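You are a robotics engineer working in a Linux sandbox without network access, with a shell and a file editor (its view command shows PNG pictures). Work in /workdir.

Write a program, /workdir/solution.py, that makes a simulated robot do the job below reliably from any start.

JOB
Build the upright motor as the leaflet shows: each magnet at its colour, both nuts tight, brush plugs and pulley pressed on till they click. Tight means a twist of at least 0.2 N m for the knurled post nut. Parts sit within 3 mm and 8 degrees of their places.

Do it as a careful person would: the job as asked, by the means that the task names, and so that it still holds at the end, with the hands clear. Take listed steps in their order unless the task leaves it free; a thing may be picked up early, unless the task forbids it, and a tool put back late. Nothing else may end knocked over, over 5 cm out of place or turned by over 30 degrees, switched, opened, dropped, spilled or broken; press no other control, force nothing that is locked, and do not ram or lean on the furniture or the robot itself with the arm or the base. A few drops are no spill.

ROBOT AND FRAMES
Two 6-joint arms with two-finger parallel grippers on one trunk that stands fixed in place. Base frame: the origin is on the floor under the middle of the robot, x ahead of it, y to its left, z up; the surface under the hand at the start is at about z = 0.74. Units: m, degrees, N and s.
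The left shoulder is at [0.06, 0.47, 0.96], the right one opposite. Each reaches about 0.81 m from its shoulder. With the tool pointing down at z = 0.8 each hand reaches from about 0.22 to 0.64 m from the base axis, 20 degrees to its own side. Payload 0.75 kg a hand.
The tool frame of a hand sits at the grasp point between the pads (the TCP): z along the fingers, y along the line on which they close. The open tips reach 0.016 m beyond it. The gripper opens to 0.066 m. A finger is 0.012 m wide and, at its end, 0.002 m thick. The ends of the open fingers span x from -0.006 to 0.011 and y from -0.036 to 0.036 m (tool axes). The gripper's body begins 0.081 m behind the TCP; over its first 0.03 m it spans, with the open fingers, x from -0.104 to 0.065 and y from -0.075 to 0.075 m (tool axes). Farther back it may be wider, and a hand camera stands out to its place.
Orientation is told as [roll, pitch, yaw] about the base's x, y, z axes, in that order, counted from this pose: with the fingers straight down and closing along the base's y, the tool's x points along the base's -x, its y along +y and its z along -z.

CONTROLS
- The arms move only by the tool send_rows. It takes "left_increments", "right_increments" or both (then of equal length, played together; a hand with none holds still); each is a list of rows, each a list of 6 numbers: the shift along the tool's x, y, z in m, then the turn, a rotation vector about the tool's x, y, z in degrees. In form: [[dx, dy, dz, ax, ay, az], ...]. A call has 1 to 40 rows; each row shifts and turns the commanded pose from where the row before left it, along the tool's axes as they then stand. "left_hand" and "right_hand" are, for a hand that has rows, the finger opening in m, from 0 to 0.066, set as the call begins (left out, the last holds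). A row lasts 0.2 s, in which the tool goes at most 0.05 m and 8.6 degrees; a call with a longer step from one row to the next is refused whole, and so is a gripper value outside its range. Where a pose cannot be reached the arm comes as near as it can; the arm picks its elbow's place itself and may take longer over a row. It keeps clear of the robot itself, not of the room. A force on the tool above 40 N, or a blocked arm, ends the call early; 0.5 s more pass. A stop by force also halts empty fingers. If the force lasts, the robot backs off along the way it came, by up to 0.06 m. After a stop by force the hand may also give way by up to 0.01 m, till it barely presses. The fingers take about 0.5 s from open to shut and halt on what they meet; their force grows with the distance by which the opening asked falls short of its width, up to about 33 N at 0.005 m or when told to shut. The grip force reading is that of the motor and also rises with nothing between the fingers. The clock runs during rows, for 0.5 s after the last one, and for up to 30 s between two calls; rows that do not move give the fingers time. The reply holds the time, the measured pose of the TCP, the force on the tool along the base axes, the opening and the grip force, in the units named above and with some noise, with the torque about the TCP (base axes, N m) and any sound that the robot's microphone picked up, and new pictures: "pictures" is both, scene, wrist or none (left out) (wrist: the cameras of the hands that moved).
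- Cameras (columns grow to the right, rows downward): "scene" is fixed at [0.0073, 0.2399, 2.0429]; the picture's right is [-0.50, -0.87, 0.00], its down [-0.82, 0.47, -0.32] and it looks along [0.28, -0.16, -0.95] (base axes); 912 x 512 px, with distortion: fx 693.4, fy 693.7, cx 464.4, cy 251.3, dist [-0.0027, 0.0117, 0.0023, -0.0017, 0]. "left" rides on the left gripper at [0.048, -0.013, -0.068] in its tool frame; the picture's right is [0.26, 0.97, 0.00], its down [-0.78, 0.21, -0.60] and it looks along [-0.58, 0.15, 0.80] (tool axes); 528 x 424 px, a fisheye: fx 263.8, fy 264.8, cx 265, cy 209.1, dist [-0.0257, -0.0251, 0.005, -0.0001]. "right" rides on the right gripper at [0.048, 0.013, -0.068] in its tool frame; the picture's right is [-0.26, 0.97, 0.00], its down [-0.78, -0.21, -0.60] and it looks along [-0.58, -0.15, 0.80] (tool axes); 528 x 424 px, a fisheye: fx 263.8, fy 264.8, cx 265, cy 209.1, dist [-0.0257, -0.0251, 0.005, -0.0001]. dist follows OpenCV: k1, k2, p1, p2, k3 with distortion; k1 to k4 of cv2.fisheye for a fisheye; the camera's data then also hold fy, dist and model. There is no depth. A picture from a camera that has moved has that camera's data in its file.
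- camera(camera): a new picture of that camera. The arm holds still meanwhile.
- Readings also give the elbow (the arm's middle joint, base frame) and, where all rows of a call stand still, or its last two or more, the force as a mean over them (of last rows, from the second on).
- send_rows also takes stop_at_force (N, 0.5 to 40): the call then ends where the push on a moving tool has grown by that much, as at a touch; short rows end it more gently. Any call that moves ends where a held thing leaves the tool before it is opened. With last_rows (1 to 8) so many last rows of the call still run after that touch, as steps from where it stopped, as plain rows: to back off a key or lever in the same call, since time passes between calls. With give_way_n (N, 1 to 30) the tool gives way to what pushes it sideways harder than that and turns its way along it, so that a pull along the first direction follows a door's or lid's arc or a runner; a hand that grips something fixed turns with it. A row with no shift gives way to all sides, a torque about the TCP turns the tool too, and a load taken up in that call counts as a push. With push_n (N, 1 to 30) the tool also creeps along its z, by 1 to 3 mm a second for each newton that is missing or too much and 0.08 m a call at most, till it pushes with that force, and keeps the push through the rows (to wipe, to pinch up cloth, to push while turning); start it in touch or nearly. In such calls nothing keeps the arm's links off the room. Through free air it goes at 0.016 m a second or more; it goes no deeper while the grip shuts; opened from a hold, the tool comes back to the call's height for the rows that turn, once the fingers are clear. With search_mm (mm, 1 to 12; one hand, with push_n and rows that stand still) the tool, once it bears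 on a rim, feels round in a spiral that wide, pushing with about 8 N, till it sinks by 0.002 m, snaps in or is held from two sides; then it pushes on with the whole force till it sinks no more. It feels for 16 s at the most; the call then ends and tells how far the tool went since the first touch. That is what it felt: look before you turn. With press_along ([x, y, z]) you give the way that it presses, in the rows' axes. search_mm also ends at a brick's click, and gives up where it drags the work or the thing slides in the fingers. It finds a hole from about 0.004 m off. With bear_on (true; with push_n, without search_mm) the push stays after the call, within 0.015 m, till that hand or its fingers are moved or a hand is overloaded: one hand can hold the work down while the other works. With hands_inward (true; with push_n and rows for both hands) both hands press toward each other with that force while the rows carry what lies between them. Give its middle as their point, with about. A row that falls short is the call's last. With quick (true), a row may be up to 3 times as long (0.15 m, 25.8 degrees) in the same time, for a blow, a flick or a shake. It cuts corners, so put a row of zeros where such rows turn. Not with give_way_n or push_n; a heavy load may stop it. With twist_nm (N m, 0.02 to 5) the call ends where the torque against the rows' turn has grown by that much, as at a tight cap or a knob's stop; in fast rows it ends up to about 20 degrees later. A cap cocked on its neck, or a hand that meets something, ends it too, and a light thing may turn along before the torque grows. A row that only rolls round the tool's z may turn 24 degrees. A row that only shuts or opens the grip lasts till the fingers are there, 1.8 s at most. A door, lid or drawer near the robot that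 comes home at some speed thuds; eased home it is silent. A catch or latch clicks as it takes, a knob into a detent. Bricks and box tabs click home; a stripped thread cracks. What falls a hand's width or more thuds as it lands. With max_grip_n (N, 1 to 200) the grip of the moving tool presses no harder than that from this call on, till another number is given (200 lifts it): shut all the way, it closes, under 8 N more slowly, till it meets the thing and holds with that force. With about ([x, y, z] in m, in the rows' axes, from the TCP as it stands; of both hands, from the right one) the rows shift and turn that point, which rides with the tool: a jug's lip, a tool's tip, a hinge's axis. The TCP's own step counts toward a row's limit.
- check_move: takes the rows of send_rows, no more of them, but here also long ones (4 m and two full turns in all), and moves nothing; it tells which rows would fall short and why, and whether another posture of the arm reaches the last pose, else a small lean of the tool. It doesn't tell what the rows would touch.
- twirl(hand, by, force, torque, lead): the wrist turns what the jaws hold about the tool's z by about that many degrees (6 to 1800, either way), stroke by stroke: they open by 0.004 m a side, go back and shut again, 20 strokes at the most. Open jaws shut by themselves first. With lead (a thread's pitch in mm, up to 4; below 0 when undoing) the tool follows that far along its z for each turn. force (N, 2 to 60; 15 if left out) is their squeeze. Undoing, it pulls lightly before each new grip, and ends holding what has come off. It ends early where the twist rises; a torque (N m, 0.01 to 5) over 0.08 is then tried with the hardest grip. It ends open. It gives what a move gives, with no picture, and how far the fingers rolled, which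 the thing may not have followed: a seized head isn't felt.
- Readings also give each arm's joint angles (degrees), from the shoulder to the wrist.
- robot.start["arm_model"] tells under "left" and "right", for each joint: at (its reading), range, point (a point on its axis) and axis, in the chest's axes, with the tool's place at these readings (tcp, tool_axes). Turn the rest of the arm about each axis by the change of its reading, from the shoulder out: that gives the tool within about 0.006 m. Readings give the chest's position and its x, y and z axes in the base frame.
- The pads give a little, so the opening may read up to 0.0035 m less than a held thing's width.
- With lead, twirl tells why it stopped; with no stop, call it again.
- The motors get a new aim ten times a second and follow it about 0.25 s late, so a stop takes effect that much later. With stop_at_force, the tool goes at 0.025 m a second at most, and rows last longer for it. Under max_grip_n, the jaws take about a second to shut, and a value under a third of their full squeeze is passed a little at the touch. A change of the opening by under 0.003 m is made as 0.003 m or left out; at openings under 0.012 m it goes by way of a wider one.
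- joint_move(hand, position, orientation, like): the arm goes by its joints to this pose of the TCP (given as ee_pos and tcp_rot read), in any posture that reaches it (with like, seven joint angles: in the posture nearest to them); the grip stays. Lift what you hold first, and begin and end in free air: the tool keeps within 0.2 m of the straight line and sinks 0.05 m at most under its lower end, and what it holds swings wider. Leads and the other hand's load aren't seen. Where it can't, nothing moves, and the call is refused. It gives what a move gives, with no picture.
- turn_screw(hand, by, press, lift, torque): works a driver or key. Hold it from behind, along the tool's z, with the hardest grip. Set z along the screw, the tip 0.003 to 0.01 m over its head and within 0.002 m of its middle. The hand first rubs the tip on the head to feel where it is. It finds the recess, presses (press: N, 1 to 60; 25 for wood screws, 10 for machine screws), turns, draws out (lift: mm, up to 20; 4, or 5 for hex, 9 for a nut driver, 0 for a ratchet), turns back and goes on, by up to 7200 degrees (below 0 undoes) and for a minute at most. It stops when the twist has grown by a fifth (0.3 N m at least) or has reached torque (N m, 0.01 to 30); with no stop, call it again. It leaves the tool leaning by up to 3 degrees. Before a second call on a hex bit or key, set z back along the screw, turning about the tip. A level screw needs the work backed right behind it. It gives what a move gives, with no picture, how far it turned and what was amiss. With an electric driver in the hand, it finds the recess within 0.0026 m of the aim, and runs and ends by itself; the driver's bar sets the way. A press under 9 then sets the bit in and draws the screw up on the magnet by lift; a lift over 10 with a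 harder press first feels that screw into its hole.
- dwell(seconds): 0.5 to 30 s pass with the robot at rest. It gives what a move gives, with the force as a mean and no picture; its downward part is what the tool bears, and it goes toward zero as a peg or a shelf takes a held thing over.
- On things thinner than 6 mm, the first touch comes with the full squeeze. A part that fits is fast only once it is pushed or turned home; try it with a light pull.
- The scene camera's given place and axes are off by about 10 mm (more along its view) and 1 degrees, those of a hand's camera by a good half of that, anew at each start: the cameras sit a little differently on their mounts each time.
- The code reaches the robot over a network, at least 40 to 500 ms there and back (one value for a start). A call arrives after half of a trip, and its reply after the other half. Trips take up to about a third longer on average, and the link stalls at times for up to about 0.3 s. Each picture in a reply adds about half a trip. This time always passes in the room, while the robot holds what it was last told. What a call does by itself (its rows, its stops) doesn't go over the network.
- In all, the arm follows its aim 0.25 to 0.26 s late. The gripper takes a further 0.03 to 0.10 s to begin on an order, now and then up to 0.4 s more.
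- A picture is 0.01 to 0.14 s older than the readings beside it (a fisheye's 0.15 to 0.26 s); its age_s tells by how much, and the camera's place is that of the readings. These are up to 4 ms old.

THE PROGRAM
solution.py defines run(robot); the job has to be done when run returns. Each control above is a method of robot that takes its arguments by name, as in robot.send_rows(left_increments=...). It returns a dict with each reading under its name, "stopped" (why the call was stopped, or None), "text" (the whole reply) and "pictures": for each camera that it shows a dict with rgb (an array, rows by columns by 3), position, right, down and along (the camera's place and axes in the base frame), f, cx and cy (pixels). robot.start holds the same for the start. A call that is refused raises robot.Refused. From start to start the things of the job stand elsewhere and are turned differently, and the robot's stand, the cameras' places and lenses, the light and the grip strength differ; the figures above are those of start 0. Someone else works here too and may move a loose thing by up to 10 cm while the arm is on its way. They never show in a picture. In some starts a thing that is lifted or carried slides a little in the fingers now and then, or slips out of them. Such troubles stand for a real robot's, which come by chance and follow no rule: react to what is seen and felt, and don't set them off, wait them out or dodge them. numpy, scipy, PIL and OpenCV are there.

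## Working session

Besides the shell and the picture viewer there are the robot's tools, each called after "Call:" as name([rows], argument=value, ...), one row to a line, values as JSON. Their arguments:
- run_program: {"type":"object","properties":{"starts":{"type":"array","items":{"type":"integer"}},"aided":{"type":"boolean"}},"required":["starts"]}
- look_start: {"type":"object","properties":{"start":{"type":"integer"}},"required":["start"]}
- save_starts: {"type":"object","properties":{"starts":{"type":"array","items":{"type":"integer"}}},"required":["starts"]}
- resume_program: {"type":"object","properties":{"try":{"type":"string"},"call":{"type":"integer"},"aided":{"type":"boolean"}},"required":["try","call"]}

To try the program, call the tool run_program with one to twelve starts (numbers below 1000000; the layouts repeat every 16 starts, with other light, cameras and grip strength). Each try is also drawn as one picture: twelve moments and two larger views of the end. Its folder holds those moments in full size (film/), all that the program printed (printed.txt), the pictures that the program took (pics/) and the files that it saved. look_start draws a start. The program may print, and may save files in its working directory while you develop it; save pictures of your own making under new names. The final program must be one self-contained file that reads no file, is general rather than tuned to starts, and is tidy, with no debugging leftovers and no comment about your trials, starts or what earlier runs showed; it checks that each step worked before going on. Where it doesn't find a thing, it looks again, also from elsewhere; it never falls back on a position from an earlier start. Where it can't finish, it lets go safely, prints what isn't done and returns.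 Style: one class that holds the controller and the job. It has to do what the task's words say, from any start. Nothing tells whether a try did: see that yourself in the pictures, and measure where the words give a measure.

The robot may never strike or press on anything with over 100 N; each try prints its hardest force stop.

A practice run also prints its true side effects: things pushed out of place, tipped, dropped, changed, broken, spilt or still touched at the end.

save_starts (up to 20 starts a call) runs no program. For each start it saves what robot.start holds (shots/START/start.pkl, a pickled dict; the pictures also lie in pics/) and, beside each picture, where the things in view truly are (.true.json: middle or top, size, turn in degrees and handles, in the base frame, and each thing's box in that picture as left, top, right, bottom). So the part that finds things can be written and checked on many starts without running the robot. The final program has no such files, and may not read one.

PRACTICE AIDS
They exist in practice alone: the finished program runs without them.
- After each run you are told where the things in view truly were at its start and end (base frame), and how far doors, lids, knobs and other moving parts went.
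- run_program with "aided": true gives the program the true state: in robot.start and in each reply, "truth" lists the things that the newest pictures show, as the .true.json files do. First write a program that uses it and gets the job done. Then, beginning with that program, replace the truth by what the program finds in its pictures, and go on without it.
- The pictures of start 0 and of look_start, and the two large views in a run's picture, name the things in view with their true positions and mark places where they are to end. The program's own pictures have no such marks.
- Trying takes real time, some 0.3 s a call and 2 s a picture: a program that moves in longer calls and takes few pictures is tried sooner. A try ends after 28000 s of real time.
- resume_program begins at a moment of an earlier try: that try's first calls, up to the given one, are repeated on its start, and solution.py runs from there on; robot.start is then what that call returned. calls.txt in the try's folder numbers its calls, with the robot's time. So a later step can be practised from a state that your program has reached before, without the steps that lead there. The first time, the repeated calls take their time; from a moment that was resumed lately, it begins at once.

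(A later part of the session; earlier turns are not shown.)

```bash
cd /workdir && cat src/e_control.py
```

```text
# ------------------------------------------------------------------ the controller and the job

WIDE_OPEN = 66.0
TABLE_HEIGHT, DECK_FRONT, DECK_TOP = 740.0, 173.0, 866.0
JOINT_OFFSET_SPREAD = np.array([2.0, 1, 1, 3, 2, 3])
JOINT_STIFFNESS = np.array([43, 265, 227, 78, 37, 10.4])  # N m a radian
JOINT_READINESS = np.array([0.12, 0.08, 1, 1, 1, 1])  # waist and shoulder hardly follow small steps
SET_DOWN_COST = 5.0
NUT_OPENING = 36.0


def glancing(tools):
    """The cost of watching the fingertips from so low that distances along the table are hard to tell."""
    return (np.maximum(np.degrees(np.arccos(-tools[..., 2, :3] @ SIGHT)) - 45, 0) / 15) ** 2


def cheapest_chain(start, table, seat):
    """Stances (station, carry, place) from the start to the seat, with up to two stops on the table between."""
    relay = table.costs.min(2)
    remaining, onward = [seat.costs.min((1, 2))], []
    for _ in range(2):
        onward.append(relay + remaining[-1][:, None])
        remaining.append((relay + onward[-1].min(0)).min(1) + SET_DOWN_COST)
    totals = start.costs.min((1, 2)) + np.array(remaining)
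    if totals.min() == np.inf:
        return None
    stops, carry = np.unravel_index(totals.argmin(), totals.shape)
    chain = [(start, carry, 0)]
    for costs in onward[:stops][::-1]:
        place = (relay[carry] + costs.min(0)).argmin()
        chain += [(table, carry, place), (table, costs[:, place].argmin(), place)]
        carry = chain[-1][1]
    return chain + [(seat, carry, 0)]


class MotorBuilder:
    """Drives both arms and puts the motor together. A step that goes wrong raises a RuntimeError."""

    def __init__(self, robot):
        self.robot, self.reply = robot, robot.start
        self.table, self.foot, self.area = TABLE_HEIGHT, None, None
        self.oriented, self.surveys, self.sightings = False, 0, {}
        self.clicked = False
        self.parts = {name: Record(name=name, kind=kind, seat=seat, mouths=mouths, pose=None, last_seen=None, fitted=False,
                                   done=False, failures=[])
                      for name, kind, seat, mouths in (*STEPS, ('parts block', BLOCK, None, None))}
        self.arms = {}
        chest = shift(*np.multiply(robot.start['chest position'], 1000))
        for hand in HANDS:
            shoulder = apply(chest, np.multiply(robot.start['arm_model'][hand]['point'][1], 1000))
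            self.arms[hand] = Record(shoulder=shoulder, offsets=np.zeros(6), command=self.reading(hand),
                                     mount=self.camera_mount(hand), held=None, parked=False)

    # ---------------------------------------------------------- readings

    def reading(self, hand):
        pose = shift(*np.multiply(self.reply[hand + '_ee_pos'], 1000))
        pose[:3, :3] = Rotation.from_euler('xyz', self.reply[hand + '_tcp_rot'], degrees=True).as_matrix()
        return pose @ POINTING_DOWN

    def angles(self, hand):
        """The joint angles as the motors read them."""
        return joints(self.arms[hand].shoulder, self.reading(hand))

    def aims(self, hand):
        """The joint angles as they are commanded."""
        return joints(self.arms[hand].shoulder, self.arms[hand].command)

    def tool(self, hand):
        """Where the tool truly is."""
        arm = self.arms[hand]
        return forward(arm.shoulder, self.angles(hand) + arm.offsets)

    def carried(self, hand):
        """The true pose of what the hand holds."""
        return self.tool(hand) @ invert(self.arms[hand].held.grip)

    def opening(self, hand):
        return 1000 * self.reply[hand + '_gripper_width']

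    def camera_mount(self, hand):
        """The camera's true pose on the tool."""
        picture = self.reply['pictures'][hand]
        camera = shift(*np.multiply(picture['position'], 1000))
        camera[:3, :3] = Rotation.from_matrix(np.transpose([picture[k] for k in ('right', 'down', 'along')])).as_matrix()
        return locate_camera(picture, invert(self.reading(hand)) @ camera, self.opening(hand))

    def look(self, hand):
        self.send(hand, [], pictures='wrist')
        view = make_view(self.reply['pictures'][hand])
        view.hand, view.angles, view.jaws = hand, self.angles(hand), fingers(self.opening(hand))
        return self.situate(view)

    def situate(self, view):
        """Sets where a picture was taken from, by what is now known of the arm."""
        arm = self.arms[view.hand]
        tool = forward(arm.shoulder, view.angles + arm.offsets)
        view.camera, view.obstacles = tool @ arm.mount, [(view.jaws, tool)]
        return view

    # ---------------------------------------------------------- motion

    def play(self, hand, rows, end, opening=None, **options):
        """Plays rows that lead the command to the pose end. Tells why the robot stopped them, if it did."""
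        arm = self.arms[hand]
        options[hand + '_increments'] = (np.array(rows, float) / [1000, 1000, 1000, 1, 1, 1]).tolist()
        if opening is not None:
            options[hand + '_hand'] = float(np.clip(opening, 0, WIDE_OPEN)) / 1000
        try:
            self.reply = self.robot.send_rows(**options)
        except self.robot.Refused as refusal:
            raise RuntimeError(f'a move was refused: {refusal}') from refusal
        stopped = self.reply['stopped']
        arm.command = self.reading(hand) if stopped or 'out of reach' in self.reply['text'] else end
        arm.parked = False
        self.clicked |= any(sound in str(self.reply.get('heard')) for sound in ('snap', 'click'))
        self.debug('stopped', None, None, None, stopped) if stopped else None
        self.debug('heard', None, None, None, self.reply['heard']) if self.reply.get('heard') else None
        self.debug('reach', None, None, None, [l for l in self.reply['text'].split('\n') if 'reach' in l]) if 'out of reach' in self.reply['text'] else None
        if arm.held and self.opening(hand) < max(arm.held.width - 5, 1):
            part, arm.held = arm.held, None
            self.squeeze(hand, part.width + 5)
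            self.lose(part, self.tool(hand), 'is not between the fingers any more')
        return stopped

    def send(self, hand, path, rest=1, may_stop=False, **options):
        """Plays a path of joint angles, given as the motors are to read them. Tells whether it ran to its end."""
        arm = self.arms[hand]
        waypoints, commands = [arm.command, *(forward(arm.shoulder, q) for q in path)], []
        for a, b in zip(waypoints, waypoints[1:]):
            step = to_six(invert(a) @ b)
            count = int(max(length(step[:3]) / 45, length(step[3:]) / 8)) + 1
            commands += [blend(a, b, (i + 1) / count) for i in range(count)]
        commands += waypoints[-1:] * rest
        for first in range(0, len(commands), 40):
            rows, reached = [], arm.command
            for command in commands[first:first + 40]:
                step = to_six(invert(reached) @ command)
                rows.append(np.r_[step[:3].round(1), step[3:].round(2)])  # as the robot rounds them
                reached = reached @ from_six(rows[-1])
            stopped = self.play(hand, rows, reached, **options)
            if stopped and not may_stop:
                raise RuntimeError(f'the {hand} arm was {stopped}')
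            if stopped:
                return False
        return True

    def roll(self, hand, angle, step, wait=0, **options):
        """Turns the wrist alone, after waiting some rows for the fingers. Tells why it was stopped, if it was."""
        q, count = self.aims(hand), int(abs(angle) / step) + 1
        each = round(angle / count, 2)
        stopped = self.play(hand, [[0] * 6] * wait + [[0, 0, 0, 0, 0, each]] * count,
                            self.arms[hand].command @ turn('z', each * count), **options)
        if stopped:
            self.send(hand, [np.r_[q[:5], self.angles(hand)[5]]], rest=0, may_stop=True)
        return stopped

    def squeeze(self, hand, opening, **options):
        self.send(hand, [], rest=4, opening=opening, **options)

    def reachable(self, hand, tool, reach=590):
        """The pose, drawn toward the shoulder as far as is needed to reach it."""
        wrist = apply(tool, [0, 0, -WRIST_TO_TCP]) - self.arms[hand].shoulder
        spare = min(np.sqrt(reach ** 2 - wrist[2] ** 2) / length(wrist[:2]) - 1, 0)
        return shift(*(spare * wrist[:2])) @ tool

    def aloft(self, hand, tool):
        """The pose, raised until the hand and what it holds pass over everything on the table."""
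        points = skin_of(fingers(WIDE_OPEN) + HOUSING)
        held = self.arms[hand].held
        if held:
            points = np.vstack([points, apply(invert(held.grip), held.kind.skin)])
        return self.reachable(hand, shift(z=max(self.table + 132 - apply(tool, points)[:, 2].min(), 0)) @ tool)

    def travel(self, hand, goal, opening=None, rest=1):
        """Goes up, across and down to a true pose. The fingers take a new opening only when they are up."""
        arm = self.arms[hand]

        def upright_way(tool):
            heights = np.arange(0, self.aloft(hand, tool)[2, 3] - tool[2, 3], 14)
            return [joints(arm.shoulder, self.reachable(hand, shift(z=z) @ tool, 594)) - arm.offsets for z in heights]

        start = self.tool(hand)
        ends = [joints(arm.shoulder, self.aloft(hand, tool)) for tool in (start, goal)]
        count = int(np.abs(ends[1] - ends[0]) @ [1 / 3, 1 / 5, 1 / 5, 1 / 9, 1 / 9, 1 / 9]) + 2
        across = [joints(arm.shoulder, self.aloft(hand, forward(arm.shoulder, q))) - arm.offsets
                  for q in np.linspace(*ends, count)]
        up = upright_way(start)[1:] + across[:1]
        if opening is not None and len(up) > 1:
            self.send(hand, up, rest=0)
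            up = []
        self.send(hand, up + across + upright_way(goal)[::-1], rest=rest, opening=opening)

    def park(self, hand):
        side = HANDS[hand]
        if not self.arms[hand].parked:
            self.travel(hand, shift(300, side * 420, self.table + 260) @ turn('z', -side * 12) @ POINTING_DOWN, rest=0)
            self.arms[hand].parked = True

    def make_way_for(self, hand):
        for other in HANDS:
            if other != hand:
                self.park(other)

    def nearer_hand(self, pose):
        return min(HANDS, key=lambda hand: length(pose[:2, 3] - self.arms[hand].shoulder[:2]))

    def look_at(self, hand, place, distance, bearing=0, slant=25, roll=0):
        """Takes a picture from the shoulder's side that has a place on the table in its clear part."""
        arm, target = self.arms[hand], np.array([max(place[0], 240), place[1], self.table])
        facing = turn('z', heading(target - arm.shoulder) + HANDS[hand] * bearing)
        for lean in range(slant - 20, 50, 3):
            tool = facing @ turn('y', -lean) @ turn('z', roll) @ POINTING_DOWN
            sight = apply(tool @ turn('y', -20), [0, 0, distance])
            tool[:3, 3] = target - sight - apply(tool, arm.mount[:3, 3])
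            tool[:3, 3] += sight / sight[2] * max(self.table + 155 - tool[2, 3], 0)
            if length(apply(tool, [0, 0, -WRIST_TO_TCP]) - arm.shoulder) < 575:
                break
        self.make_way_for(hand)
        self.travel(hand, tool, WIDE_OPEN)
        return self.look(hand)

    # ---------------------------------------------------------- fine motion

    def glide(self, hand, goal, pace=8.0, **options):
        """Moves straight to a true pose, taking the joints' present lag along."""
        shoulder, start = self.arms[hand].shoulder, self.tool(hand)
        lag = self.aims(hand) - joints(shoulder, start)
        way = to_six(invert(start) @ goal)
        count = int(max(length(way[:3]) / pace, length(way[3:]) / 5)) + 1
        shares = np.linspace(0, 1, count + 1)[1:]
        self.send(hand, [joints(shoulder, blend(start, goal, share)) + lag for share in shares], **options)

    def lift(self, hand, height):
        self.glide(hand, self.reachable(hand, shift(z=height) @ self.tool(hand), 596), pace=5)

    def settle(self, hand, goal, tolerance=1.2, tries=5, point=FINGERTIP):
        """Corrects the arm in free air until a point on the tool is where it lies in a true pose."""
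        arm = self.arms[hand]
        for _ in range(tries):
            off = to_six(invert(goal @ shift(*point)) @ self.tool(hand) @ shift(*point))
            if length(off[:3]) < tolerance and length(off[3:5]) < 1 and abs(off[5]) < tolerance / 2:
                return
            if length(off[:3]) < 4 and length(off[3:5]) < 1:
                self.bounce(hand, self.steer(hand, self.aims(hand), point, -0.7 * goal[:3, :3] @ off[:3], -0.7 * off[5]))
            else:
                self.bounce(hand, self.aims(hand) + 0.8 * (joints(arm.shoulder, goal) - arm.offsets - self.angles(hand)))
        self.debug('unsettled', None, None, None, to_six(invert(goal @ shift(*point)) @ self.tool(hand) @ shift(*point)))

    def steer(self, hand, q, point, way, spin=0.0):
        """Joint angles that move a point on the tool a short way and spin the tool, by the joints that follow best."""
        shoulder = self.arms[hand].shoulder
        at = forward(shoulder, q) @ shift(*point)
        rates = np.transpose([to_six(invert(at) @ forward(shoulder, q + 0.01 * unit) @ shift(*point)) for unit in np.eye(6)])
        wanted = np.r_[way @ at[:3, :3] * 4 / max(length(way), 4), spin]
        return q + JOINT_READINESS * np.linalg.lstsq(100 * rates[[0, 1, 2, 5]] * JOINT_READINESS, wanted, rcond=None)[0]

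    def bounce(self, hand, q, height=22.0):
        """Comes down onto the joint angles from above, which takes up the play and repeats better than a small step."""
        shoulder = self.arms[hand].shoulder
        up = joints(shoulder, self.reachable(hand, shift(z=height) @ forward(shoulder, q), 600)) - q
        self.send(hand, [q + share * up for share in (1, 1, 1, 0.7, 0.45, 0.3, 0.15, 0)], give_way_n=30)

    def loaded(self, hand, q, point, force):
        """Joint aims that make the arm, stopped at the angles q, press down with a force at a point on the tool."""
        shoulder = self.arms[hand].shoulder
        levers = [apply(forward(shoulder, q + 0.01 * unit) - forward(shoulder, q), point)[2] for unit in np.eye(6)]
        return q - np.degrees(force * np.array(levers) / np.radians(10) / JOINT_STIFFNESS)

    # ---------------------------------------------------------- planning

    def strain(self, hand, tools):
        """How awkward tool poses are for an arm; infinite where it cannot work."""
        shoulder = self.arms[hand].shoulder
        q, reach = joints(shoulder, tools), length(tools[..., :3, 3] - WRIST_TO_TCP * tools[..., :3, 2] - shoulder)
        cost = ((np.maximum(reach - 550, 0) / 25) ** 2 + (np.maximum(q[..., 1] - 64, 0) / 2.5) ** 2 + (q[..., 3] / 100) ** 2
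                + (np.maximum(40 - q[..., 4], 0) / 15) ** 2 + (q[..., 5] / 130) ** 2 + 7.5 * (1 + tools[..., 2, 2]) + 30 * tools[..., 2, 1] ** 2)
        lowest = (tools[..., 2, :3] @ HOUSING_CORNERS.T).min(-1) + tools[..., 2, 3]
        works = ((reach < 592) & (reach > 250) & (q[..., 1] < 68.5) & (np.abs(q[..., 3]) < 130) & (q[..., 4] > 18)
                 & (q[..., 4] < 118) & (np.abs(q[..., 5]) < 165) & (lowest > self.table + 10))
        return np.where(works, cost, np.inf)

    def scenery(self, *without):
        """The bodies that stand on the table, with their poses; the foot comes first."""
        return [(FOOT, self.foot)] + [(part.kind.body, part.pose) for part in self.parts.values()
                                      if part.pose is not None and not any(part is other for other in without)]

    def motor(self):
        """The foot as one body with the bridge and the nuts once they are tight, and the rest of the scenery."""
        firm = [self.parts[name] for name in ('bridge', 'left nut', 'right nut') if self.parts['right nut'].done]
        return FOOT + [placed(solid, part.seat) for part in firm for solid in part.kind.body], self.scenery(*firm)[1:]

    def cloud(self, without):
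        return np.vstack([apply(pose, skin_of(body)) for body, pose in self.scenery(without)])

    def crowding(self, hand, tool, opening, cloud):
        """The cost of having the hand so near to the robot's own body and to other things."""
        arm, jaws = self.arms[hand], fingers(opening)
        points = apply(forward(arm.shoulder, joints(arm.shoulder, tool) - arm.offsets), skin_of(jaws + HOUSING))
        if ((points[:, 0] < DECK_FRONT) & (points[:, 2] < DECK_TOP)).any():
            return np.inf
        room = min(clearance(jaws, tool, cloud), clearance(HOUSING, tool, cloud) - 4)
        return np.inf if room < 1.2 else (max(7 - room, 0) / 2.5) ** 2

    def free_opening(self, hand, tool, part):
        """How wide the fingers can open round a part without coming near anything else."""
        cloud = self.cloud(part)
        openings = [min(part.width + spare, WIDE_OPEN) for spare in (26, 20, 15, 11, 8, 5)]
        return min(openings, key=lambda opening: min(self.crowding(hand, tool, opening, cloud), 20 + opening)
                   - opening * (0.125 - abs(tool[2, 1])))

    def free_places(self, part, rest):
        """The part's poses in this rest on bare table, within the area that the parts came from."""
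        radius = length(apply(rest, part.kind.skin)[:, :2]).max()
        spots = self.foot[:2, 3] + lattice((300, 300), (30, 30))
        spots = spots[self.area.find_simplex(spots) >= 0]
        spots = spots[KDTree(self.cloud(part)[:, :2]).query(spots)[0] > radius + 25]
        yaws = (0,) if turns_freely(part.kind, rest) else range(0, 360, 20)
        return [shift(*spot, self.table) @ turn('z', yaw) @ rest for spot in spots for yaw in yaws]

    def route(self, part, rest):
        """The next carry of a part: to its seat, or to a place on the table, in this rest, from which it gets there.

        The chain of stances is chosen by strain; crowding, which takes longer to reckon, is added for those chosen.
        """
        kind, cloud = part.kind, self.cloud(part)
        carries = list(carries_for(kind, tilt(part.pose) > 45))

        def station(poses, rise, spare, inexact):
            costs = [np.maximum(*(self.strain(carry.hand, shift(z=z) @ poses @ carry.grip) for z in (0, rise)))
                     + (0 if carry.exact else inexact) for carry in carries]
            return Record(poses=poses, costs=np.array(costs), spare=spare, checked=set())

        places = self.free_places(part, rest)
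        start = station(equivalents(kind, [part.pose], range(-32, 33, 8)), 40, 8, 1)
        table = station(equivalents(kind, places), 40, 10, 1) if places else start
        seat = station(equivalents(kind, [shift(z=3) @ self.foot @ part.seat @ kind.entry]),
                       part.mouths[0].height - part.seat[2, 3] + 11, 5, np.inf)
        seat.costs += [glancing(seat.poses @ carry.grip) for carry in carries]
        for failure in part.failures:
            start.costs[[carry.hand == failure.hand and np.abs(carry.grip - failure.grip)[:3, :3].max() < 0.15
                         for carry in carries]] += 3
        settled = False
        while not settled:
            chain, settled = cheapest_chain(start, table, seat), True
            if not chain:
                return None
            for stop, i, place in chain:
                stance, carry = (i, place, stop.costs[i, place].argmin()), carries[i]
                if stance not in stop.checked:
                    tool = stop.poses[stance[1:]] @ carry.grip
                    stop.costs[stance] += self.crowding(carry.hand, tool, carry.width + stop.spare, cloud)
                    stop.checked.add(stance)
                    settled = False
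        plan = carries[chain[0][1]]
        plan.start, plan.end = (stop.poses[place, stop.costs[i, place].argmin()] for stop, i, place in chain[:2])
        plan.seat = invert(self.foot) @ shift(z=-3) @ plan.end if chain[1][0] is seat else None
        self.debug('route', None, None, None, (part.name, [(carries[c].hand[0], round(float(stop.costs[c, p].min()), 1)) for stop, c, p in chain], tilt(plan.start @ plan.grip @ POINTING_DOWN), tilt(plan.end @ plan.grip @ POINTING_DOWN), plan.width))
        return plan

    def plan_carry(self, part):
        """Plans for a part. Where that cannot be taken, a loose one of the same kind takes its turn."""
        twins = [other for other in self.parts.values()
                 if other.kind is part.kind and other is not part and other.pose is not None and not other.fitted]
        for twin in (part, *twins):
            part.pose, twin.pose = twin.pose, part.pose
            for rest in sorted(part.kind.rests, key=lambda pose: length(pose[2, :3] - part.pose[2, :3])):
                plan = self.route(part, rest)
                if plan:
                    return plan
        raise RuntimeError(f'no arm can take the {part.name} to its place')

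    def easiest(self, hand, tools, part, opening, costs=0):
        """The least cost of strain and crowding among tool poses at a part, and the number of that pose."""
        cloud, best = self.cloud(part), (np.inf, 0)
        costs = costs + np.maximum(self.strain(hand, tools), self.strain(hand, shift(z=25) @ tools))
        for i in np.argsort(costs):
            if costs[i] < best[0]:
                best = min(best, (costs[i] + self.crowding(hand, tools[i], opening, cloud), i))
        return best

    def stance_over(self, part, point, opening):
        """The hand and tool pose that most easily bring the fingers' toe to a true point on a fitted part."""
        tools = np.array([shift(*point) @ turn('z', bearing) @ turn('y', -lean) @ POINTING_DOWN @ shift(*-TOE)
                          for bearing in range(0, 360, 15) for lean in range(0, 31, 5)])
        (cost, i), hand = min((self.easiest(hand, tools, part, opening), hand) for hand in HANDS)
        if cost == np.inf:
            raise RuntimeError(f'no arm can reach the {part.name} on the motor')
        return hand, tools[i]

    def place_for(self, hand):
        """Where to put the held part down: as near to where it came from as the present grip allows."""
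        part = self.arms[hand].held
        rest = min(part.kind.rests, key=lambda pose: length(pose[2, :3] - part.home[2, :3]))
        poses = equivalents(part.kind, [part.home, *self.free_places(part, rest)]).reshape(-1, 4, 4)
        detours = length(poses[:, :2, 3] - part.home[:2, 3]) / 30
        return poses[self.easiest(hand, poses @ part.grip, part, part.width + 8, detours)[1]]
```

```bash
cd /workdir && cat src/f_seeing.py src/d_parts.py
```

```text
    # ---------------------------------------------------------- finding things

    def debug(self, *a): pass

    def note_sighting(self, view, found):
        """Adds a fit of the motor if it is sound, then solves for the foot's place and for both arms' joint offsets."""
        self.sightings.pop((view.hand, *view.angles), None)
        if found.support < 0.7 - 0.08 * self.parts['ring'].fitted or found.seen < 60:
            return False
        self.sightings[(view.hand, *view.angles)] = invert(view.camera) @ found.pose, min(found.seen / 250, 1)

        def unpack(x):
            return shift(*x[:3]) @ turn('z', x[3]), {'left': x[4:10], 'right': x[10:]}

        def errors(x):
            foot, offsets = unpack(x)
            terms = [(x[2] - TABLE_HEIGHT) / 1.5, x[4:10] / JOINT_OFFSET_SPREAD, x[10:] / JOINT_OFFSET_SPREAD]
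            for (hand, *q), (seen, weight) in self.sightings.items():
                arm = self.arms[hand]
                error = to_six(invert(foot) @ forward(arm.shoulder, q + offsets[hand]) @ arm.mount @ seen)
                terms.append(weight * error / [0.5, 0.5, 0.5, 0.25, 0.25, 0.2])
            return np.hstack(terms)

        start = np.r_[found.pose[:3, 3], heading(found.pose[:2, 0]), self.arms['left'].offsets, self.arms['right'].offsets]
        foot, offsets = unpack(least_squares(errors, start, loss='soft_l1', f_scale=2).x)
        self.move_motor(foot)
        self.table = foot[2, 3]
        for hand in HANDS:
            self.arms[hand].offsets = offsets[hand]
        return True

    def move_motor(self, foot):
        for part in self.parts.values():
            if part.fitted:
                part.pose = foot @ invert(self.foot) @ part.pose
        self.foot = foot

    def find_foot(self, hand):
        middle = np.array([430, 0]) if self.foot is None else self.foot[:2, 3]
        body, others = self.motor()
        riders = [(rider, invert(self.foot) @ pose) for rider, pose in others if length(pose[:2, 3] - middle) < 50]
        for offset in ((0, 0), (0, 130), (0, -130), (-100, 0), (100, 0)):
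            view = self.look_at(hand, middle + offset, 290)
            found = spot_motor(view, body, self.table, riders)
            if self.foot is not None:
                found = max(found, fit_motor(view, body, self.foot, 8, others), key=lambda fitted: fitted.support)
            self.debug('spot', None, FOOT, found, hand)
            if self.note_sighting(view, found):
                return view
        raise RuntimeError('the motor foot is nowhere to be seen')

    def sight_motor(self, view, doubt):
        body, others = self.motor()
        found = fit_motor(self.situate(view), body, self.foot, doubt, others)
        self.debug('calibrate', None, FOOT, found, to_six(invert(self.foot) @ found.pose))
        return self.note_sighting(view, found)

    def survey(self, hand):
        """Pictures of this arm's side of the table. Those that show the foot tell how far the joints lie from their readings."""
        round_foot = [((0, 0), 235, 0, 35, 50), ((0, 0), 235, 0, 35, -50), ((0, 0), 240, -20, 45, 0), ((0, 0), 240, 20, 25, 0)]
        veer = (0, 25, -25)[self.surveys % 3]
        round_table = [((x, HANDS[hand] * y), 250, 0, 17 + x // 20, veer)
                       for x, y in ((140, 60), (-140, 30), (-150, 130), (-140, 230), (0, 230), (140, 220))]
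        views = [self.find_foot(hand)]
        for offset, *stance in round_foot + round_table:
            views.append(self.look_at(hand, self.foot[:2, 3] + offset, *stance))
            if not self.sight_motor(views[-1], 8) and len(views) < 6:
                self.sight_motor(views[-1], 18)
        if sum(self.sight_motor(view, 6) for view in views) < 5:
            raise RuntimeError('the motor foot is not seen in one place from all sides')
        return views

    def get_bearings(self):
        """Calibrates both arms and finds all loose parts."""
        loose = [part for part in self.parts.values() if not part.fitted]
        for part in loose:
            part.pose = part.last_seen = None
        self.oriented, self.sightings = False, {}
        views = self.survey('right') + self.survey('left')
        self.spot_parts([self.situate(view) for view in views], loose, self.foot[:2, 3] + [15, 15], (230, 315))
        self.oriented, self.surveys = True, self.surveys + 1
        if self.area is None:
            places = [pose[:2, 3] for _, pose in self.scenery()]
            self.area = Delaunay(np.vstack([places, self.foot[:2, 3] + lattice((100, 150), (100, 150))]))

    def spot_parts(self, views, parts, middle, span):
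        """Finds loose parts within a span round a place: the large ones first, and each in its usual rest first."""
        corner, size = middle - span, (2 * np.array(span) / CELL).astype(int)
        plan_at = cache(lambda height: edge_plan(views, corner, size, self.table + height))
        for usual, part in product((True, False), sorted(parts, key=lambda part: -len(part.kind.skin))):
            kind, others = part.kind, self.scenery()
            rests = kind.rests[:1] + [shift(z=kind.sunk)] * bool(kind.sunk) if usual else kind.rests[1:]
            if part.pose is not None or not rests:
                continue
            free = np.ones(size, np.float32)
            for body, pose in others:
                if body is not BLOCK.body:
                    cells = ((apply(pose, skin_of(body))[:, :2] - corner) / CELL).astype(np.int32)
                    cv2.fillConvexPoly(free, cv2.convexHull(cells[:, ::-1].copy()), 0)
            found = max((examine(views, kind, shift(*corner, self.table) @ pose, others)
                         for rest in rests for pose in likely_places(plan_at, free, kind, rest)), key=lambda rated: rated.merit)
            self.debug('spotted', None, None, found, (part.name, found.merit, apply(invert(self.foot) @ found.pose, kind.middle), tilt(found.pose)))
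            if found.merit > 0.48:
                part.pose = found.pose

    def lose(self, part, near, how):
        part.pose, part.last_seen, part.fitted = None, near, False
        raise RuntimeError(f'the {part.name} {how}')

    def find(self, part):
        """Makes sure that the foot and this part are known, and looks for what has gone astray."""
        for lost in self.parts.values():
            if self.oriented and lost.last_seen is not None:
                hand, near, lost.last_seen = self.nearer_hand(lost.last_seen), lost.last_seen[:2, 3], None
                views = [self.look_at(hand, near + offset, 225, slant=20)
                         for offset in ((50, 60), (50, -60), (-60, -60), (-60, 60))]
                self.spot_parts(views, [lost], near, (150, 150))
        if part.pose is None or not self.oriented:
            self.get_bearings()
        if part.pose is None:
            raise RuntimeError(f'the {part.name} is nowhere to be seen')

    # ---------------------------------------------------------- measuring from near by

    def refit_loose(self, part, view, doubt):
        """Fits a loose part that lies within so many mm of where it was last seen."""
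        others, middle = self.scenery(part), shift(*apply(part.pose, part.kind.middle))
        yaws = (0,) if turns_freely(part.kind, part.pose) else range(-9, 10, 3)
        poses = [middle @ turn('z', yaw) @ invert(middle) @ part.pose for yaw in yaws]
        poses = search(view, part.kind.body, poses, lattice((doubt, doubt, 0), (doubt / 10, doubt / 10, 1)), 1.2, others)
        return fit_resting([view], part.kind, poses[:3], others)

    def confirm(self, part, view, doubt):
        """Measures a loose part anew. Seen from low down, a small shift is rather put down to the table's height."""
        found = self.refit_loose(part, view, doubt)
        self.debug('rest', view, part.kind.body, found, (part.name, to_six(invert(part.pose) @ found.pose)))
        if found.support < 0.55:
            self.lose(part, part.pose, 'is not where it was')
        before, now = (apply(pose, part.kind.middle) for pose in (part.pose, found.pose))
        sight = now - view.camera[:3, 3]
        trust = sight / np.square([doubt / 4, doubt / 4, 0.7])
        part.pose = shift(*sight * (trust @ (before - now)) / (trust @ sight)) @ found.pose

    def confirm_neighbours(self, part, view):
        """Checks that the loose things in plain sight round a part have not been moved."""
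        for other in self.parts.values():
            if other is not part and other.pose is not None and not other.fitted:
                skin = apply(other.pose, other.kind.skin)
                if length(skin.mean(0) - view.camera[:3, 3]) < 260 and in_sight(view, skin, self.scenery(other)).mean() > 0.8:
                    found = self.refit_loose(other, view, 6)
                    self.debug('neighbour', None, None, found, other.name)
                    if found.support < 0.35:
                        self.lose(other, other.pose, 'is not where it was')

    def fit_held(self, hand, view, loosened):
        """Fits the part between the fingers, in which it only turns when it has been loosened.

        The picture tells little of its distance, so that is kept unless the part has slid up or down.
        """
        part, expected, others = self.arms[hand].held, self.carried(hand), self.scenery()
        body, pivot = part.kind.body, self.tool(hand) @ shift(*FINGERTIP) @ turn('y', heading(SIGHT[::-2]))
        angles, play = (range(-18, 19, 3), 2) if loosened else ((0,), 0.05)

        def change(found):
            return to_six(invert(pivot) @ found.pose @ invert(expected) @ pivot)

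        def merit(found):
            return found.seen * (found.support - 0.3 - length(change(found) * [1, 2, 1, 0.5, 0.5, 0.5]) / 90)

        poses = [pivot @ turn('y', angle) @ invert(pivot) @ expected for angle in angles]
        poses = search(view, body, poses, lattice((5, 2, 8), (0.5, 0.5, 1)) @ pivot[:3, :3].T, 1.0, others)
        found = max((fit([view], body, pose, [1.5, 0.5, 1.5, play + 0.3, play, play + 0.5], others, frame=pivot)
                     for pose in (expected, *poses[:5])), key=merit)
        moved, up = change(found)[:3] - [0, 0, part.illusion], pivot[2, :3]
        trust = up / np.square([0.4, 2, max(0.8, 42 / np.ptp(part.kind.skin[:, 0]))])
        slide, noise = trust @ moved / (trust @ up), max(2.2, 3.5 / np.sqrt(trust @ up))
        slide *= slide < -noise or loosened and slide > noise
        if found.seen:
            ray = visible_edges(view, body, found.pose, others)[0].mean(0) - view.camera[:3, 3]
            found.pose = shift(*ray * (slide * up[2] - change(found)[2]) / (ray @ pivot[:3, 2])) @ found.pose
        found.illusion = np.clip(part.illusion + 0.5 * (moved[2] - slide * up[2]), -2, 2)
        self.debug('held', view, body, found, (change(found), 'loose', moved, 'slide', slide, loosened))
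        return found

    def refit_held(self, hand, view):
        """Measures how the part sits between the fingers, and tells whether it could be made out."""
        part = self.arms[hand].held
        found = self.fit_held(hand, view, part.struck)
        if found.support < 0.65 and not part.struck:
            turned = self.fit_held(hand, view, True)
            found = turned if turned.support > found.support + 0.12 else found
        if found.support > 0.45:
            part.grip, part.illusion = invert(found.pose) @ self.tool(hand), found.illusion
        view.obstacles.append((part.kind.body, self.carried(hand)))
        return found.support > 0.45

    def refit_motor(self, view):
        """Measures the foot anew, and takes the fitted parts along with it."""
        body, others = self.motor()
        level = shift(*self.foot[:2, 3], self.table) @ turn('z', heading(self.foot[:2, 0]))
        for doubt, yaws in ((4, (0,)), (12, range(-4, 5, 2)), (24, range(-15, 16, 3))):
            shifts = lattice((doubt, doubt, 0), (doubt / 16, doubt / 16, 1))
            pose = search(view, body, [level @ turn('z', yaw) for yaw in yaws], shifts, 1.2, others)[0]
            found = fit([view], body, pose, [2, 2, 0.3, 0.05, 0.05, 1], others)
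            self.debug('foot', view if found.support < 0.7 else None, body, found, to_six(invert(self.foot) @ found.pose))
            if found.seen < 50:
                return
            if found.support > 0.6:
                self.move_motor(found.pose)
                return
        if found.support < 0.45 and found.seen > 100:
            self.oriented = False
            raise RuntimeError('the motor foot is not where it was')

    def refit_host(self, part, view):
        """Measures how a fitted part lies within its play."""
        seat, others = self.foot @ part.seat, self.scenery(part)
        play, lean = (0.2, 3) if part.kind is ARMATURE else (1, 0)
        poses = [seat @ from_six([0, 0, 0, *angles]) for angles in lattice((lean, lean, 0), (1, 1, 1))]
        poses = search(view, part.kind.body, poses, lattice((2 * play, 2 * play, 0), (0.4, 0.4, 1)), 1.0, others)
        spread = [play, play, 0.3, lean + 0.05, lean + 0.05, 1 if part.kind is BRIDGE else 0.01]
        found = best_fit([view], part.kind.body, [part.pose, *poses[:3]], spread, others, prior=seat)
        self.debug('host', view, part.kind.body, found, (part.name, to_six(invert(seat) @ found.pose)))
        if found.support > 0.6 and found.seen > 40:
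            part.pose = found.pose

    def gap_under(self, part, view):
        """Measures how far above its seat a part stands in the motor; infinite if it is not seen there."""
        self.refit_motor(view)
        seat, others = self.foot @ part.seat, self.scenery(part)
        poses = [search(view, part.kind.body, [shift(z=z) @ seat], lattice((2, 2, 1), (0.5, 0.5, 1)), 1.0, others)[0]
                 for z in (0, 3, 6, 9)]
        spread = [0.4, 0.4, 3, 2, 2, 0.01 if part.kind.spins is ALL_ROUND else 4]
        found = best_fit([view], part.kind.body, poses, spread, others, prior=seat)
        self.debug('placed', view, part.kind.body, found, to_six(invert(seat) @ found.pose))
        if found.support < 0.62 or found.seen < 20 or not lines_up(part.kind, seat, found.pose):
            return np.inf
        part.pose = found.pose
        return found.pose[2, 3] - seat[2, 3]

    def check_seated(self, hand, part, proud):
        """Checks from where the hand is, and if need be from elsewhere, that a part is down on its seat."""
        gap = self.gap_under(part, self.look(hand))
        for bearing in (-15, 20):
            if gap > proud + 2.6:
                gap = min(gap, self.gap_under(part, self.look_at(hand, self.foot[:2, 3], 215, bearing, 40)))
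        if gap == np.inf:
            self.lose(part, self.foot, 'is not on its seat')
        if gap > proud + 2.6:
            part.fitted = False
            raise RuntimeError(f'the {part.name} stands {gap:.0f} mm above its seat')

# ------------------------------------------------------------------ the parts
# A part's frame has its origin under its middle and z upward as it sits in the motor.

ALL_ROUND, TWO_WAYS = range(0, 360, 15), (0, 180)
UPRIGHT = np.eye(4)
MAGNET_CHORD = 13.4


def on_side(height, middle, way=90):
    return shift(z=height) @ turn('y', way) @ shift(z=-middle)


def upside_down(height):
    return shift(z=height) @ turn('x', 180)


def is_lying(pose):
    return abs(pose[2, 2]) < 0.7


def kind_of(body, colour, width, hold, rests, spins=ALL_ROUND, bearings=(0,), raised=3, spare_holds=(), skews=(0,),
            flips=False, sunk=0, entry=UPRIGHT, drift=0, proud=0, fastening=None):
    """Describes a kind of part.

    colour: in logs against the table. width, hold, bearings: the span, the point and the directions that the
    fingertips take; on a lying part the point is raised. spare_holds, skews: other widths and points, and sideways
    leans of the hand, that will do to move it about.
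    rests: its poses on the table, the usual one first. spins, flips: the turns that change nothing.
    sunk: its height when it stands in the parts block. entry: how it is tilted on its way in.
    drift: how far it is led past its seat, along its x, so that a wall guides it. proud: how far it stands above its seat until it is fastened.
    """
    skin = skin_of(body)
    return Record(body=body, skin=skin, colour=colour, width=width, hold=np.array(hold, float), rests=rests, spins=spins,
                  bearings=bearings, raised=raised, spare_holds=spare_holds, skews=skews, flips=flips, sunk=sunk,
                  entry=entry, drift=drift, proud=proud, fastening=fastening, middle=(skin.min(0) + skin.max(0)) / 2)


def magnet(colour):
    """A magnet's origin lies between its lower tips. It goes in with its lower end first along the ring's wall."""
    return kind_of([prism(25.1, 0, 38.6, at=(-MAGNET_CHORD, 0), bore=19.75, arc=(-47.2, 47.2), vivid=True)], colour, 36.8,
                   (3.7, 0, 31), [shift(-5.9), on_side(11.7, 19.3), on_side(0, 19.3, -90)], (0,), TWO_WAYS,
                   skews=(0, 10, -10), flips=True, entry=turn('y', -13), drift=5)


RING = kind_of([prism(28.6, 0.4, 31, bore=25.65, edges='bottom sides', step=2),
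                prism(28.05, 31, 32.4, bore=25.65, edges='top', step=2)],
               (-0.46, -0.46, -0.47), 58, (0, 0, 16), [UPRIGHT, on_side(29, 16)], flips=True)
RED_MAGNET, BLUE_MAGNET = magnet((-0.35, -0.95, -1.0)), magnet((-0.9, -0.74, -0.37))
ARMATURE = kind_of([prism(2, 0, 12.8, edges='sides'), prism(17.8, 12.8, 41.3), prism(18, 44.1, 51.2),
                    prism(4.4, 51.2, 51.7, edges='top'), prism(2.9, 51.2, 85, edges='top sides', step=1),
                    prism(1.9, 85, 96.5, edges='sides', step=1), prism(1.05, 96.5, 98, edges='top')],
                   (-0.4, -0.55, -0.62), 36, (0, 0, 42.5), [UPRIGHT, on_side(18, 45)], sunk=9.2)
COLLAR = kind_of([prism(7.3, 0, 8.2, bore=3.5, step=1)], (0.13, 0.18, 0.29), 15, (0, 0, 1.7), [UPRIGHT, on_side(7.4, 3.9)],
                 flips=True)
BRIDGE = kind_of([prism(8, 0, 8, half=(58, 14), step=2,
                        holes=[(0, 0, 3.6), (14.5, 0, 3.1), (-14.5, 0, 3.1), (POST_Y, 0, 3.7), (-POST_Y, 0, 3.7)])],
                 (-0.36, -0.72, -0.77), 28, (0, 0, 1.7), [UPRIGHT], TWO_WAYS,
                 spare_holds=[(28, (x, 0, 1.7)) for x in (-45, -22, 22, 45)], skews=(0, 4, -4, 7, -7, 10, -10))
NUT = kind_of([prism(6, 0, 3.2, edges=''), prism(12.1, 3.2, 13, bore=3.15, step=1)], (0.1, 0.11, 0), 24.2, (0, 0, 3.8),
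              [UPRIGHT, on_side(12.1, 8), upside_down(13)], proud=5.5, fastening='screw')
PLUG = kind_of([prism(1.3, 0, 2, edges='bottom', step=1), prism(2.55, 2, 17.2, edges='sides', step=1),
                prism(6.4, 17.2, 29.8, edges='bottom sides', step=1), prism(5.9, 29.8, 30.3, edges='top', step=1),
                prism(3.15, 30.3, 31, edges='top', step=1)],
               (-0.87, -0.88, -0.87), 13, (0, 0, 20), [on_side(6.4, 15.5), upside_down(31)], raised=5,
               spare_holds=[(5.1, (0, 0, 9))], sunk=5.3, proud=1.3, fastening='press')
PULLEY = kind_of([prism(14.1, 0.4, 2.4, edges='bottom sides', step=1.2), prism(11, 2.4, 9.6, edges=''),
                  prism(14.1, 9.6, 11.3, edges='bottom sides', step=1.2), prism(13.5, 11.3, 12, bore=2.7, edges='top', step=1.2)],
                 (0.14, 0.04, -0.6), 28, (0, 0, 1.7), [UPRIGHT, on_side(14.1, 6)], raised=4.3, flips=True, proud=1,
                 fastening='press')
BLOCK = kind_of([prism(0, 0, 22, half=(25, 62), step=3, holes=[(0, 33, 5.5), (0, -13.5, 3.2), (0, -46, 3.2)])],
                (0.01, -0.1, -0.28), 50, (0, 0, 11), [UPRIGHT], (0,))

FINGERTIP, TOE = np.array([3.3, 0, 16]), np.array([7.0, 0, 16])
SIGHT = np.array([-0.47, 0, 0.88])  # from the hand's camera to the fingertips
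KEY_TOP, BRIDGE_TOP, SHOULDER, SHAFT_TOP = 22.6, 83.0, 99.5, 112.5


def mouth_at(height, play, host=None, aside=0):
    """An opening that a part's lower end has to find: on a fitted host or on the foot, best met aside of its middle."""
    return Record(height=height, play=play, host=host, aside=aside)


# The leaflet's steps: name, kind, seat on the foot, and the mouths on the way down.
MAGNET_MOUTHS = [mouth_at(45.8, 2.2, 'ring', aside=-2)]
STEPS = (
    ('ring', RING, shift(z=13.8), [mouth_at(KEY_TOP, 1.3)]),
    ('red magnet', RED_MAGNET, turn('z', 90) @ shift(MAGNET_CHORD, 0, 16.4), MAGNET_MOUTHS),
    ('blue magnet', BLUE_MAGNET, turn('z', -90) @ shift(MAGNET_CHORD, 0, 16.4), MAGNET_MOUTHS),
    ('armature', ARMATURE, shift(z=14.5), [mouth_at(42.4, 2.0), mouth_at(23, 0.9)]),
    ('collar', COLLAR, shift(z=66.3), [mouth_at(SHAFT_TOP, 2.0, 'armature'), mouth_at(SHOULDER, 0.9, 'armature')]),
    ('bridge', BRIDGE, shift(z=75) @ turn('z', 90),
     [mouth_at(SHAFT_TOP, 2.0, 'armature'), mouth_at(SHOULDER, 1.1), mouth_at(STUD_TOP, 0.9)]),
    ('left nut', NUT, shift(0, POST_Y, BRIDGE_TOP), [mouth_at(STUD_TOP, 0.9)]),
    ('right nut', NUT, shift(0, -POST_Y, BRIDGE_TOP), [mouth_at(STUD_TOP, 0.9)]),
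    ('left plug', PLUG, shift(0, 14.5, 66.4), [mouth_at(BRIDGE_TOP, 0.8, 'bridge')]),
    ('right plug', PLUG, shift(0, -14.5, 66.4), [mouth_at(BRIDGE_TOP, 0.8, 'bridge')]),
    ('pulley', PULLEY, shift(z=SHOULDER), [mouth_at(SHAFT_TOP, 1.0, 'armature')]))


def turns_freely(kind, pose):
    return kind.spins is ALL_ROUND and not is_lying(pose)


def lines_up(kind, seat, pose, lenience=1.0):
    """Whether a pose lies straight over a seat."""
    off = to_six(invert(seat) @ pose)
    spin = 0 if kind.spins is ALL_ROUND else off[5]
    return length(off[:2]) < 2.6 * lenience and np.hypot(length(off[3:5]), spin) < 7 * lenience


def carries_for(kind, toppled):
    """The ways to hold a part: hand, tool pose in the part's frame, width, and whether that will do to put it in.

    A lying part is taken with the fingertips past its widest line.
    """
    holds = [(kind.width, kind.hold + [0, 0, kind.raised * toppled]), *kind.spare_holds]
    leans = [side * lean for side in (1, -1) for lean in (35, 40, 45, 50, *range(60, 141, 10))] if toppled else range(-55, 56, 5)
    for hand, lean, bearing, hold, skew in product(HANDS, leans, kind.bearings, holds, kind.skews):
        depth = 2.2 + 2.8 * np.sin(np.radians(lean)) ** 8 if toppled else 0
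        grip = (shift(*hold[1]) @ turn('z', bearing) @ turn('x', skew) @ turn('y', -lean) @ POINTING_DOWN
                @ shift(*[0, 0, depth] - FINGERTIP))
        yield Record(hand=hand, grip=grip, width=hold[0], exact=hold is holds[0] and not skew and (toppled or abs(lean) <= 40))


def equivalents(kind, poses, skews=(0,)):
    """For each of the poses, all those that look the same and can be gripped as well."""
    lying = is_lying(poses[0])
    spins = np.add.outer(TWO_WAYS, skews).ravel() if lying and kind.spins is ALL_ROUND else kind.spins
    flips = [UPRIGHT, upside_down(2 * kind.middle[2])] if lying and kind.flips else [UPRIGHT]
    return np.array(poses)[:, None] @ np.array([turn('z', spin) @ flip for spin in spins for flip in flips])


def clearance(body, pose, cloud):
    """About how far a body of convex solids stays from a cloud of points."""
    local = apply(invert(pose), cloud[length(cloud - pose[:3, 3]) < 200])
    return min((local @ solid.planes[:, :3].T + solid.planes[:, 3]).max(1).min(initial=50) for solid in body)


def fit_resting(views, kind, poses, others):
    """Fits a part that rests on the table, starting from each of the poses."""
    frame = shift(*apply(poses[0], kind.middle))
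    spread = [2, 2, 0.3, 0.02, 0.02, 0.01 if turns_freely(kind, poses[0]) else 4]
    return best_fit(views, kind.body, poses, spread, others, frame=frame)


def likely_places(plan_at, free, kind, rest):
    """The poses of a resting part, from the plans' corner, at which its edges match best."""
    yaws = (0,) if turns_freely(kind, rest) else range(0, 180 if kind.spins is TWO_WAYS else 360, 6)
    scores, ways = np.zeros(free.shape, np.float32), np.zeros(free.shape)
    for yaw in yaws:
        score = match_on_plan(plan_at, kind.body, turn('z', yaw) @ rest) * free
        ways[score > scores], scores = yaw, np.maximum(scores, score)
    for _ in range(5):
        i, j = np.unravel_index(scores.argmax(), scores.shape)
        cv2.circle(scores, (int(j), int(i)), 8, 0, -1)
        yield shift(CELL * i, CELL * j) @ turn('z', ways[i, j]) @ rest


def examine(views, kind, pose, others):
    """Fits a resting part in the views that show it best, and rates it by its edges and its colour."""
    def clearness(view):
        return in_sight(view, apply(pose, kind.skin[::5]), others).mean() ** 2 / length(view.camera[:3, 3] - pose[:3, 3])

    views = sorted(views, key=clearness)[-4:]
    found = fit_resting(views, kind, [pose], others)
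    tints = [colour for colour in (tint(view, kind.body, found.pose, others) for view in views) if colour is not None]
    off = np.median(tints, 0) - kind.colour if tints else np.full(3, 9.0)
    found.merit = found.support * found.seen / (found.seen + 8) - (length(off - off.mean()) ** 2 + off.mean() ** 2 / 2)
    return found
```

```bash
cd /workdir && cat dev/farpicks.py dev/wrapper.py dev/layouts.py dev/ed.py; cat build; cat dev/g; ls runs | tail -30
```

```text
import sys, traceback
sys.path.insert(0, '/workdir/dev')
from rig import Logged, instrument
import motor

def run(robot):
    R = Logged(robot)
    try:
        b = motor.MotorBuilder(R)
        instrument(b, R)
        b.get_bearings()
        for name in ('bridge','left plug','right plug'):
            part=b.parts[name]
            for k in range(3):
                try:
                    b.empty_hands(); b.find(part)
                    plan=b.route(part,part.kind.rests[0])
                    if not plan: print(name,'no plan'); break
                    b.pick(part,plan)
                    b.set_down(plan.hand, plan.end if plan.seat is None else b.place_for(plan.hand))
                    print(name,'ok',k); break
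                except RuntimeError as e:
                    print(name,e); b.debug('MISHAP',None,None,None,e)
        print('time', R.log[-1]['r']['time_s'], 'calls', len(R.log))
    except Exception:
        traceback.print_exc(file=sys.stdout)
    finally:
        R.save()
import sys, traceback
sys.path.insert(0, '/workdir/dev')
from rig import Logged, instrument
import motor


def run(robot):
    R = Logged(robot)
    try:
        b = motor.MotorBuilder(R)
        instrument(b, R)
        b.build()
        print('time', R.log[-1]['r']['time_s'], 'calls', len(R.log))
    except Exception:
        traceback.print_exc(file=sys.stdout)
    finally:
        R.save()
"""surveyed layouts: builder right after the survey, by layout number"""
from dims import *
def available():
    out={}
    for d in sorted(glob.glob('/workdir/runs/0[2-9]*_start*')):
        f=sorted(glob.glob(d+'/ck_00[45]*.pkl'))
        if f and d.split('/')[-1][:3]>='028': out[int(d.split('start')[-1])%16]=f[0]
    return dict(sorted(out.items()))
def surveyed(s):
    b=blank(); restore(b,b.robot,available()[s])
    for n,k,seat,mouths in STEPS: b.parts[n].seat,b.parts[n].mouths,b.parts[n].failures=seat,mouths,[]
    return b
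if __name__=='__main__':
    for s in map(int,sys.argv[1:]) if sys.argv[1:] else available():
        b=surveyed(s); out=[]; t0=time.time(); last=[]
        b.debug=lambda *a: last.append(sum(c for _,c in a[4][1])+5*(len(a[4][1])/2-1))
        for p in list(b.parts.values())[:11]:
            if p.pose is None: out.append('?'); continue
            txt=''
            for k in range(4):
                try: pl=b.plan_carry(p)
                except RuntimeError: txt+='FAIL'; break
                t=pl.start@pl.grip; sk=abs(np.degrees(np.arcsin(t[2,1])))
                txt+=f"{pl.hand[0]}{tilt(t@POINTING_DOWN):.0f}"+(f"s{sk:.0f}" if sk>1 else '')+(f"w{pl.width:.0f}" if pl.width!=p.kind.width else '')+f"/{last[-1]:.0f}"+('' if pl.seat is not None else '>')
                if pl.seat is not None: break
                p.pose=pl.end
            out.append(txt); p.pose=b.foot@p.seat; p.fitted=True
        print(s,' '.join(out),f'{time.time()-t0:.0f}s',flush=True)
import re
def sub(f,a,b,n=1):
    p='/workdir/src/'+f+'.py'; s=open(p).read(); assert s.count(a)>=1,(f,a); assert n==0 or s.count(a)==n,(f,a,s.count(a)); open(p,'w').write(s.replace(a,b))
def between(f,a,b,new):
    p='/workdir/src/'+f+'.py'; s=open(p).read(); i=s.index(a); j=s.index(b,i+1); open(p,'w').write(s[:i]+new+s[j:])
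#!/bin/bash
cd /workdir; cat src/[a-z]_*.py > dev/motor.py
#!/bin/bash
# g RUN a z [pattern]: debug lines between calls a and z
awk -v a=$2 -v z=$3 '$1>=a && $1<=z' /workdir/runs/$1/debug.txt | grep -v "neighbour\|calibrate" | grep -E "${4:-.}" | sed 's/  */ /g; s/\[ /[/g; s/ \]/]/g; s/stopped in row//; s/; the commanded pose.*//' | cut -c1-${W:-150}
031_start1
031_start12
031_start13
031_start2
031_start8
032_start13
033_start13
033_start16
033_start18
033_start27
033_start41
033_start8
034_start13
034_start16
034_start17
034_start27
034_start3
034_start8
035_start43
035_start48
035_start52
035_start54
035_start56
035_start61
036_start12
036_start13
036_start28
036_start29
036_start45
036_start9
```

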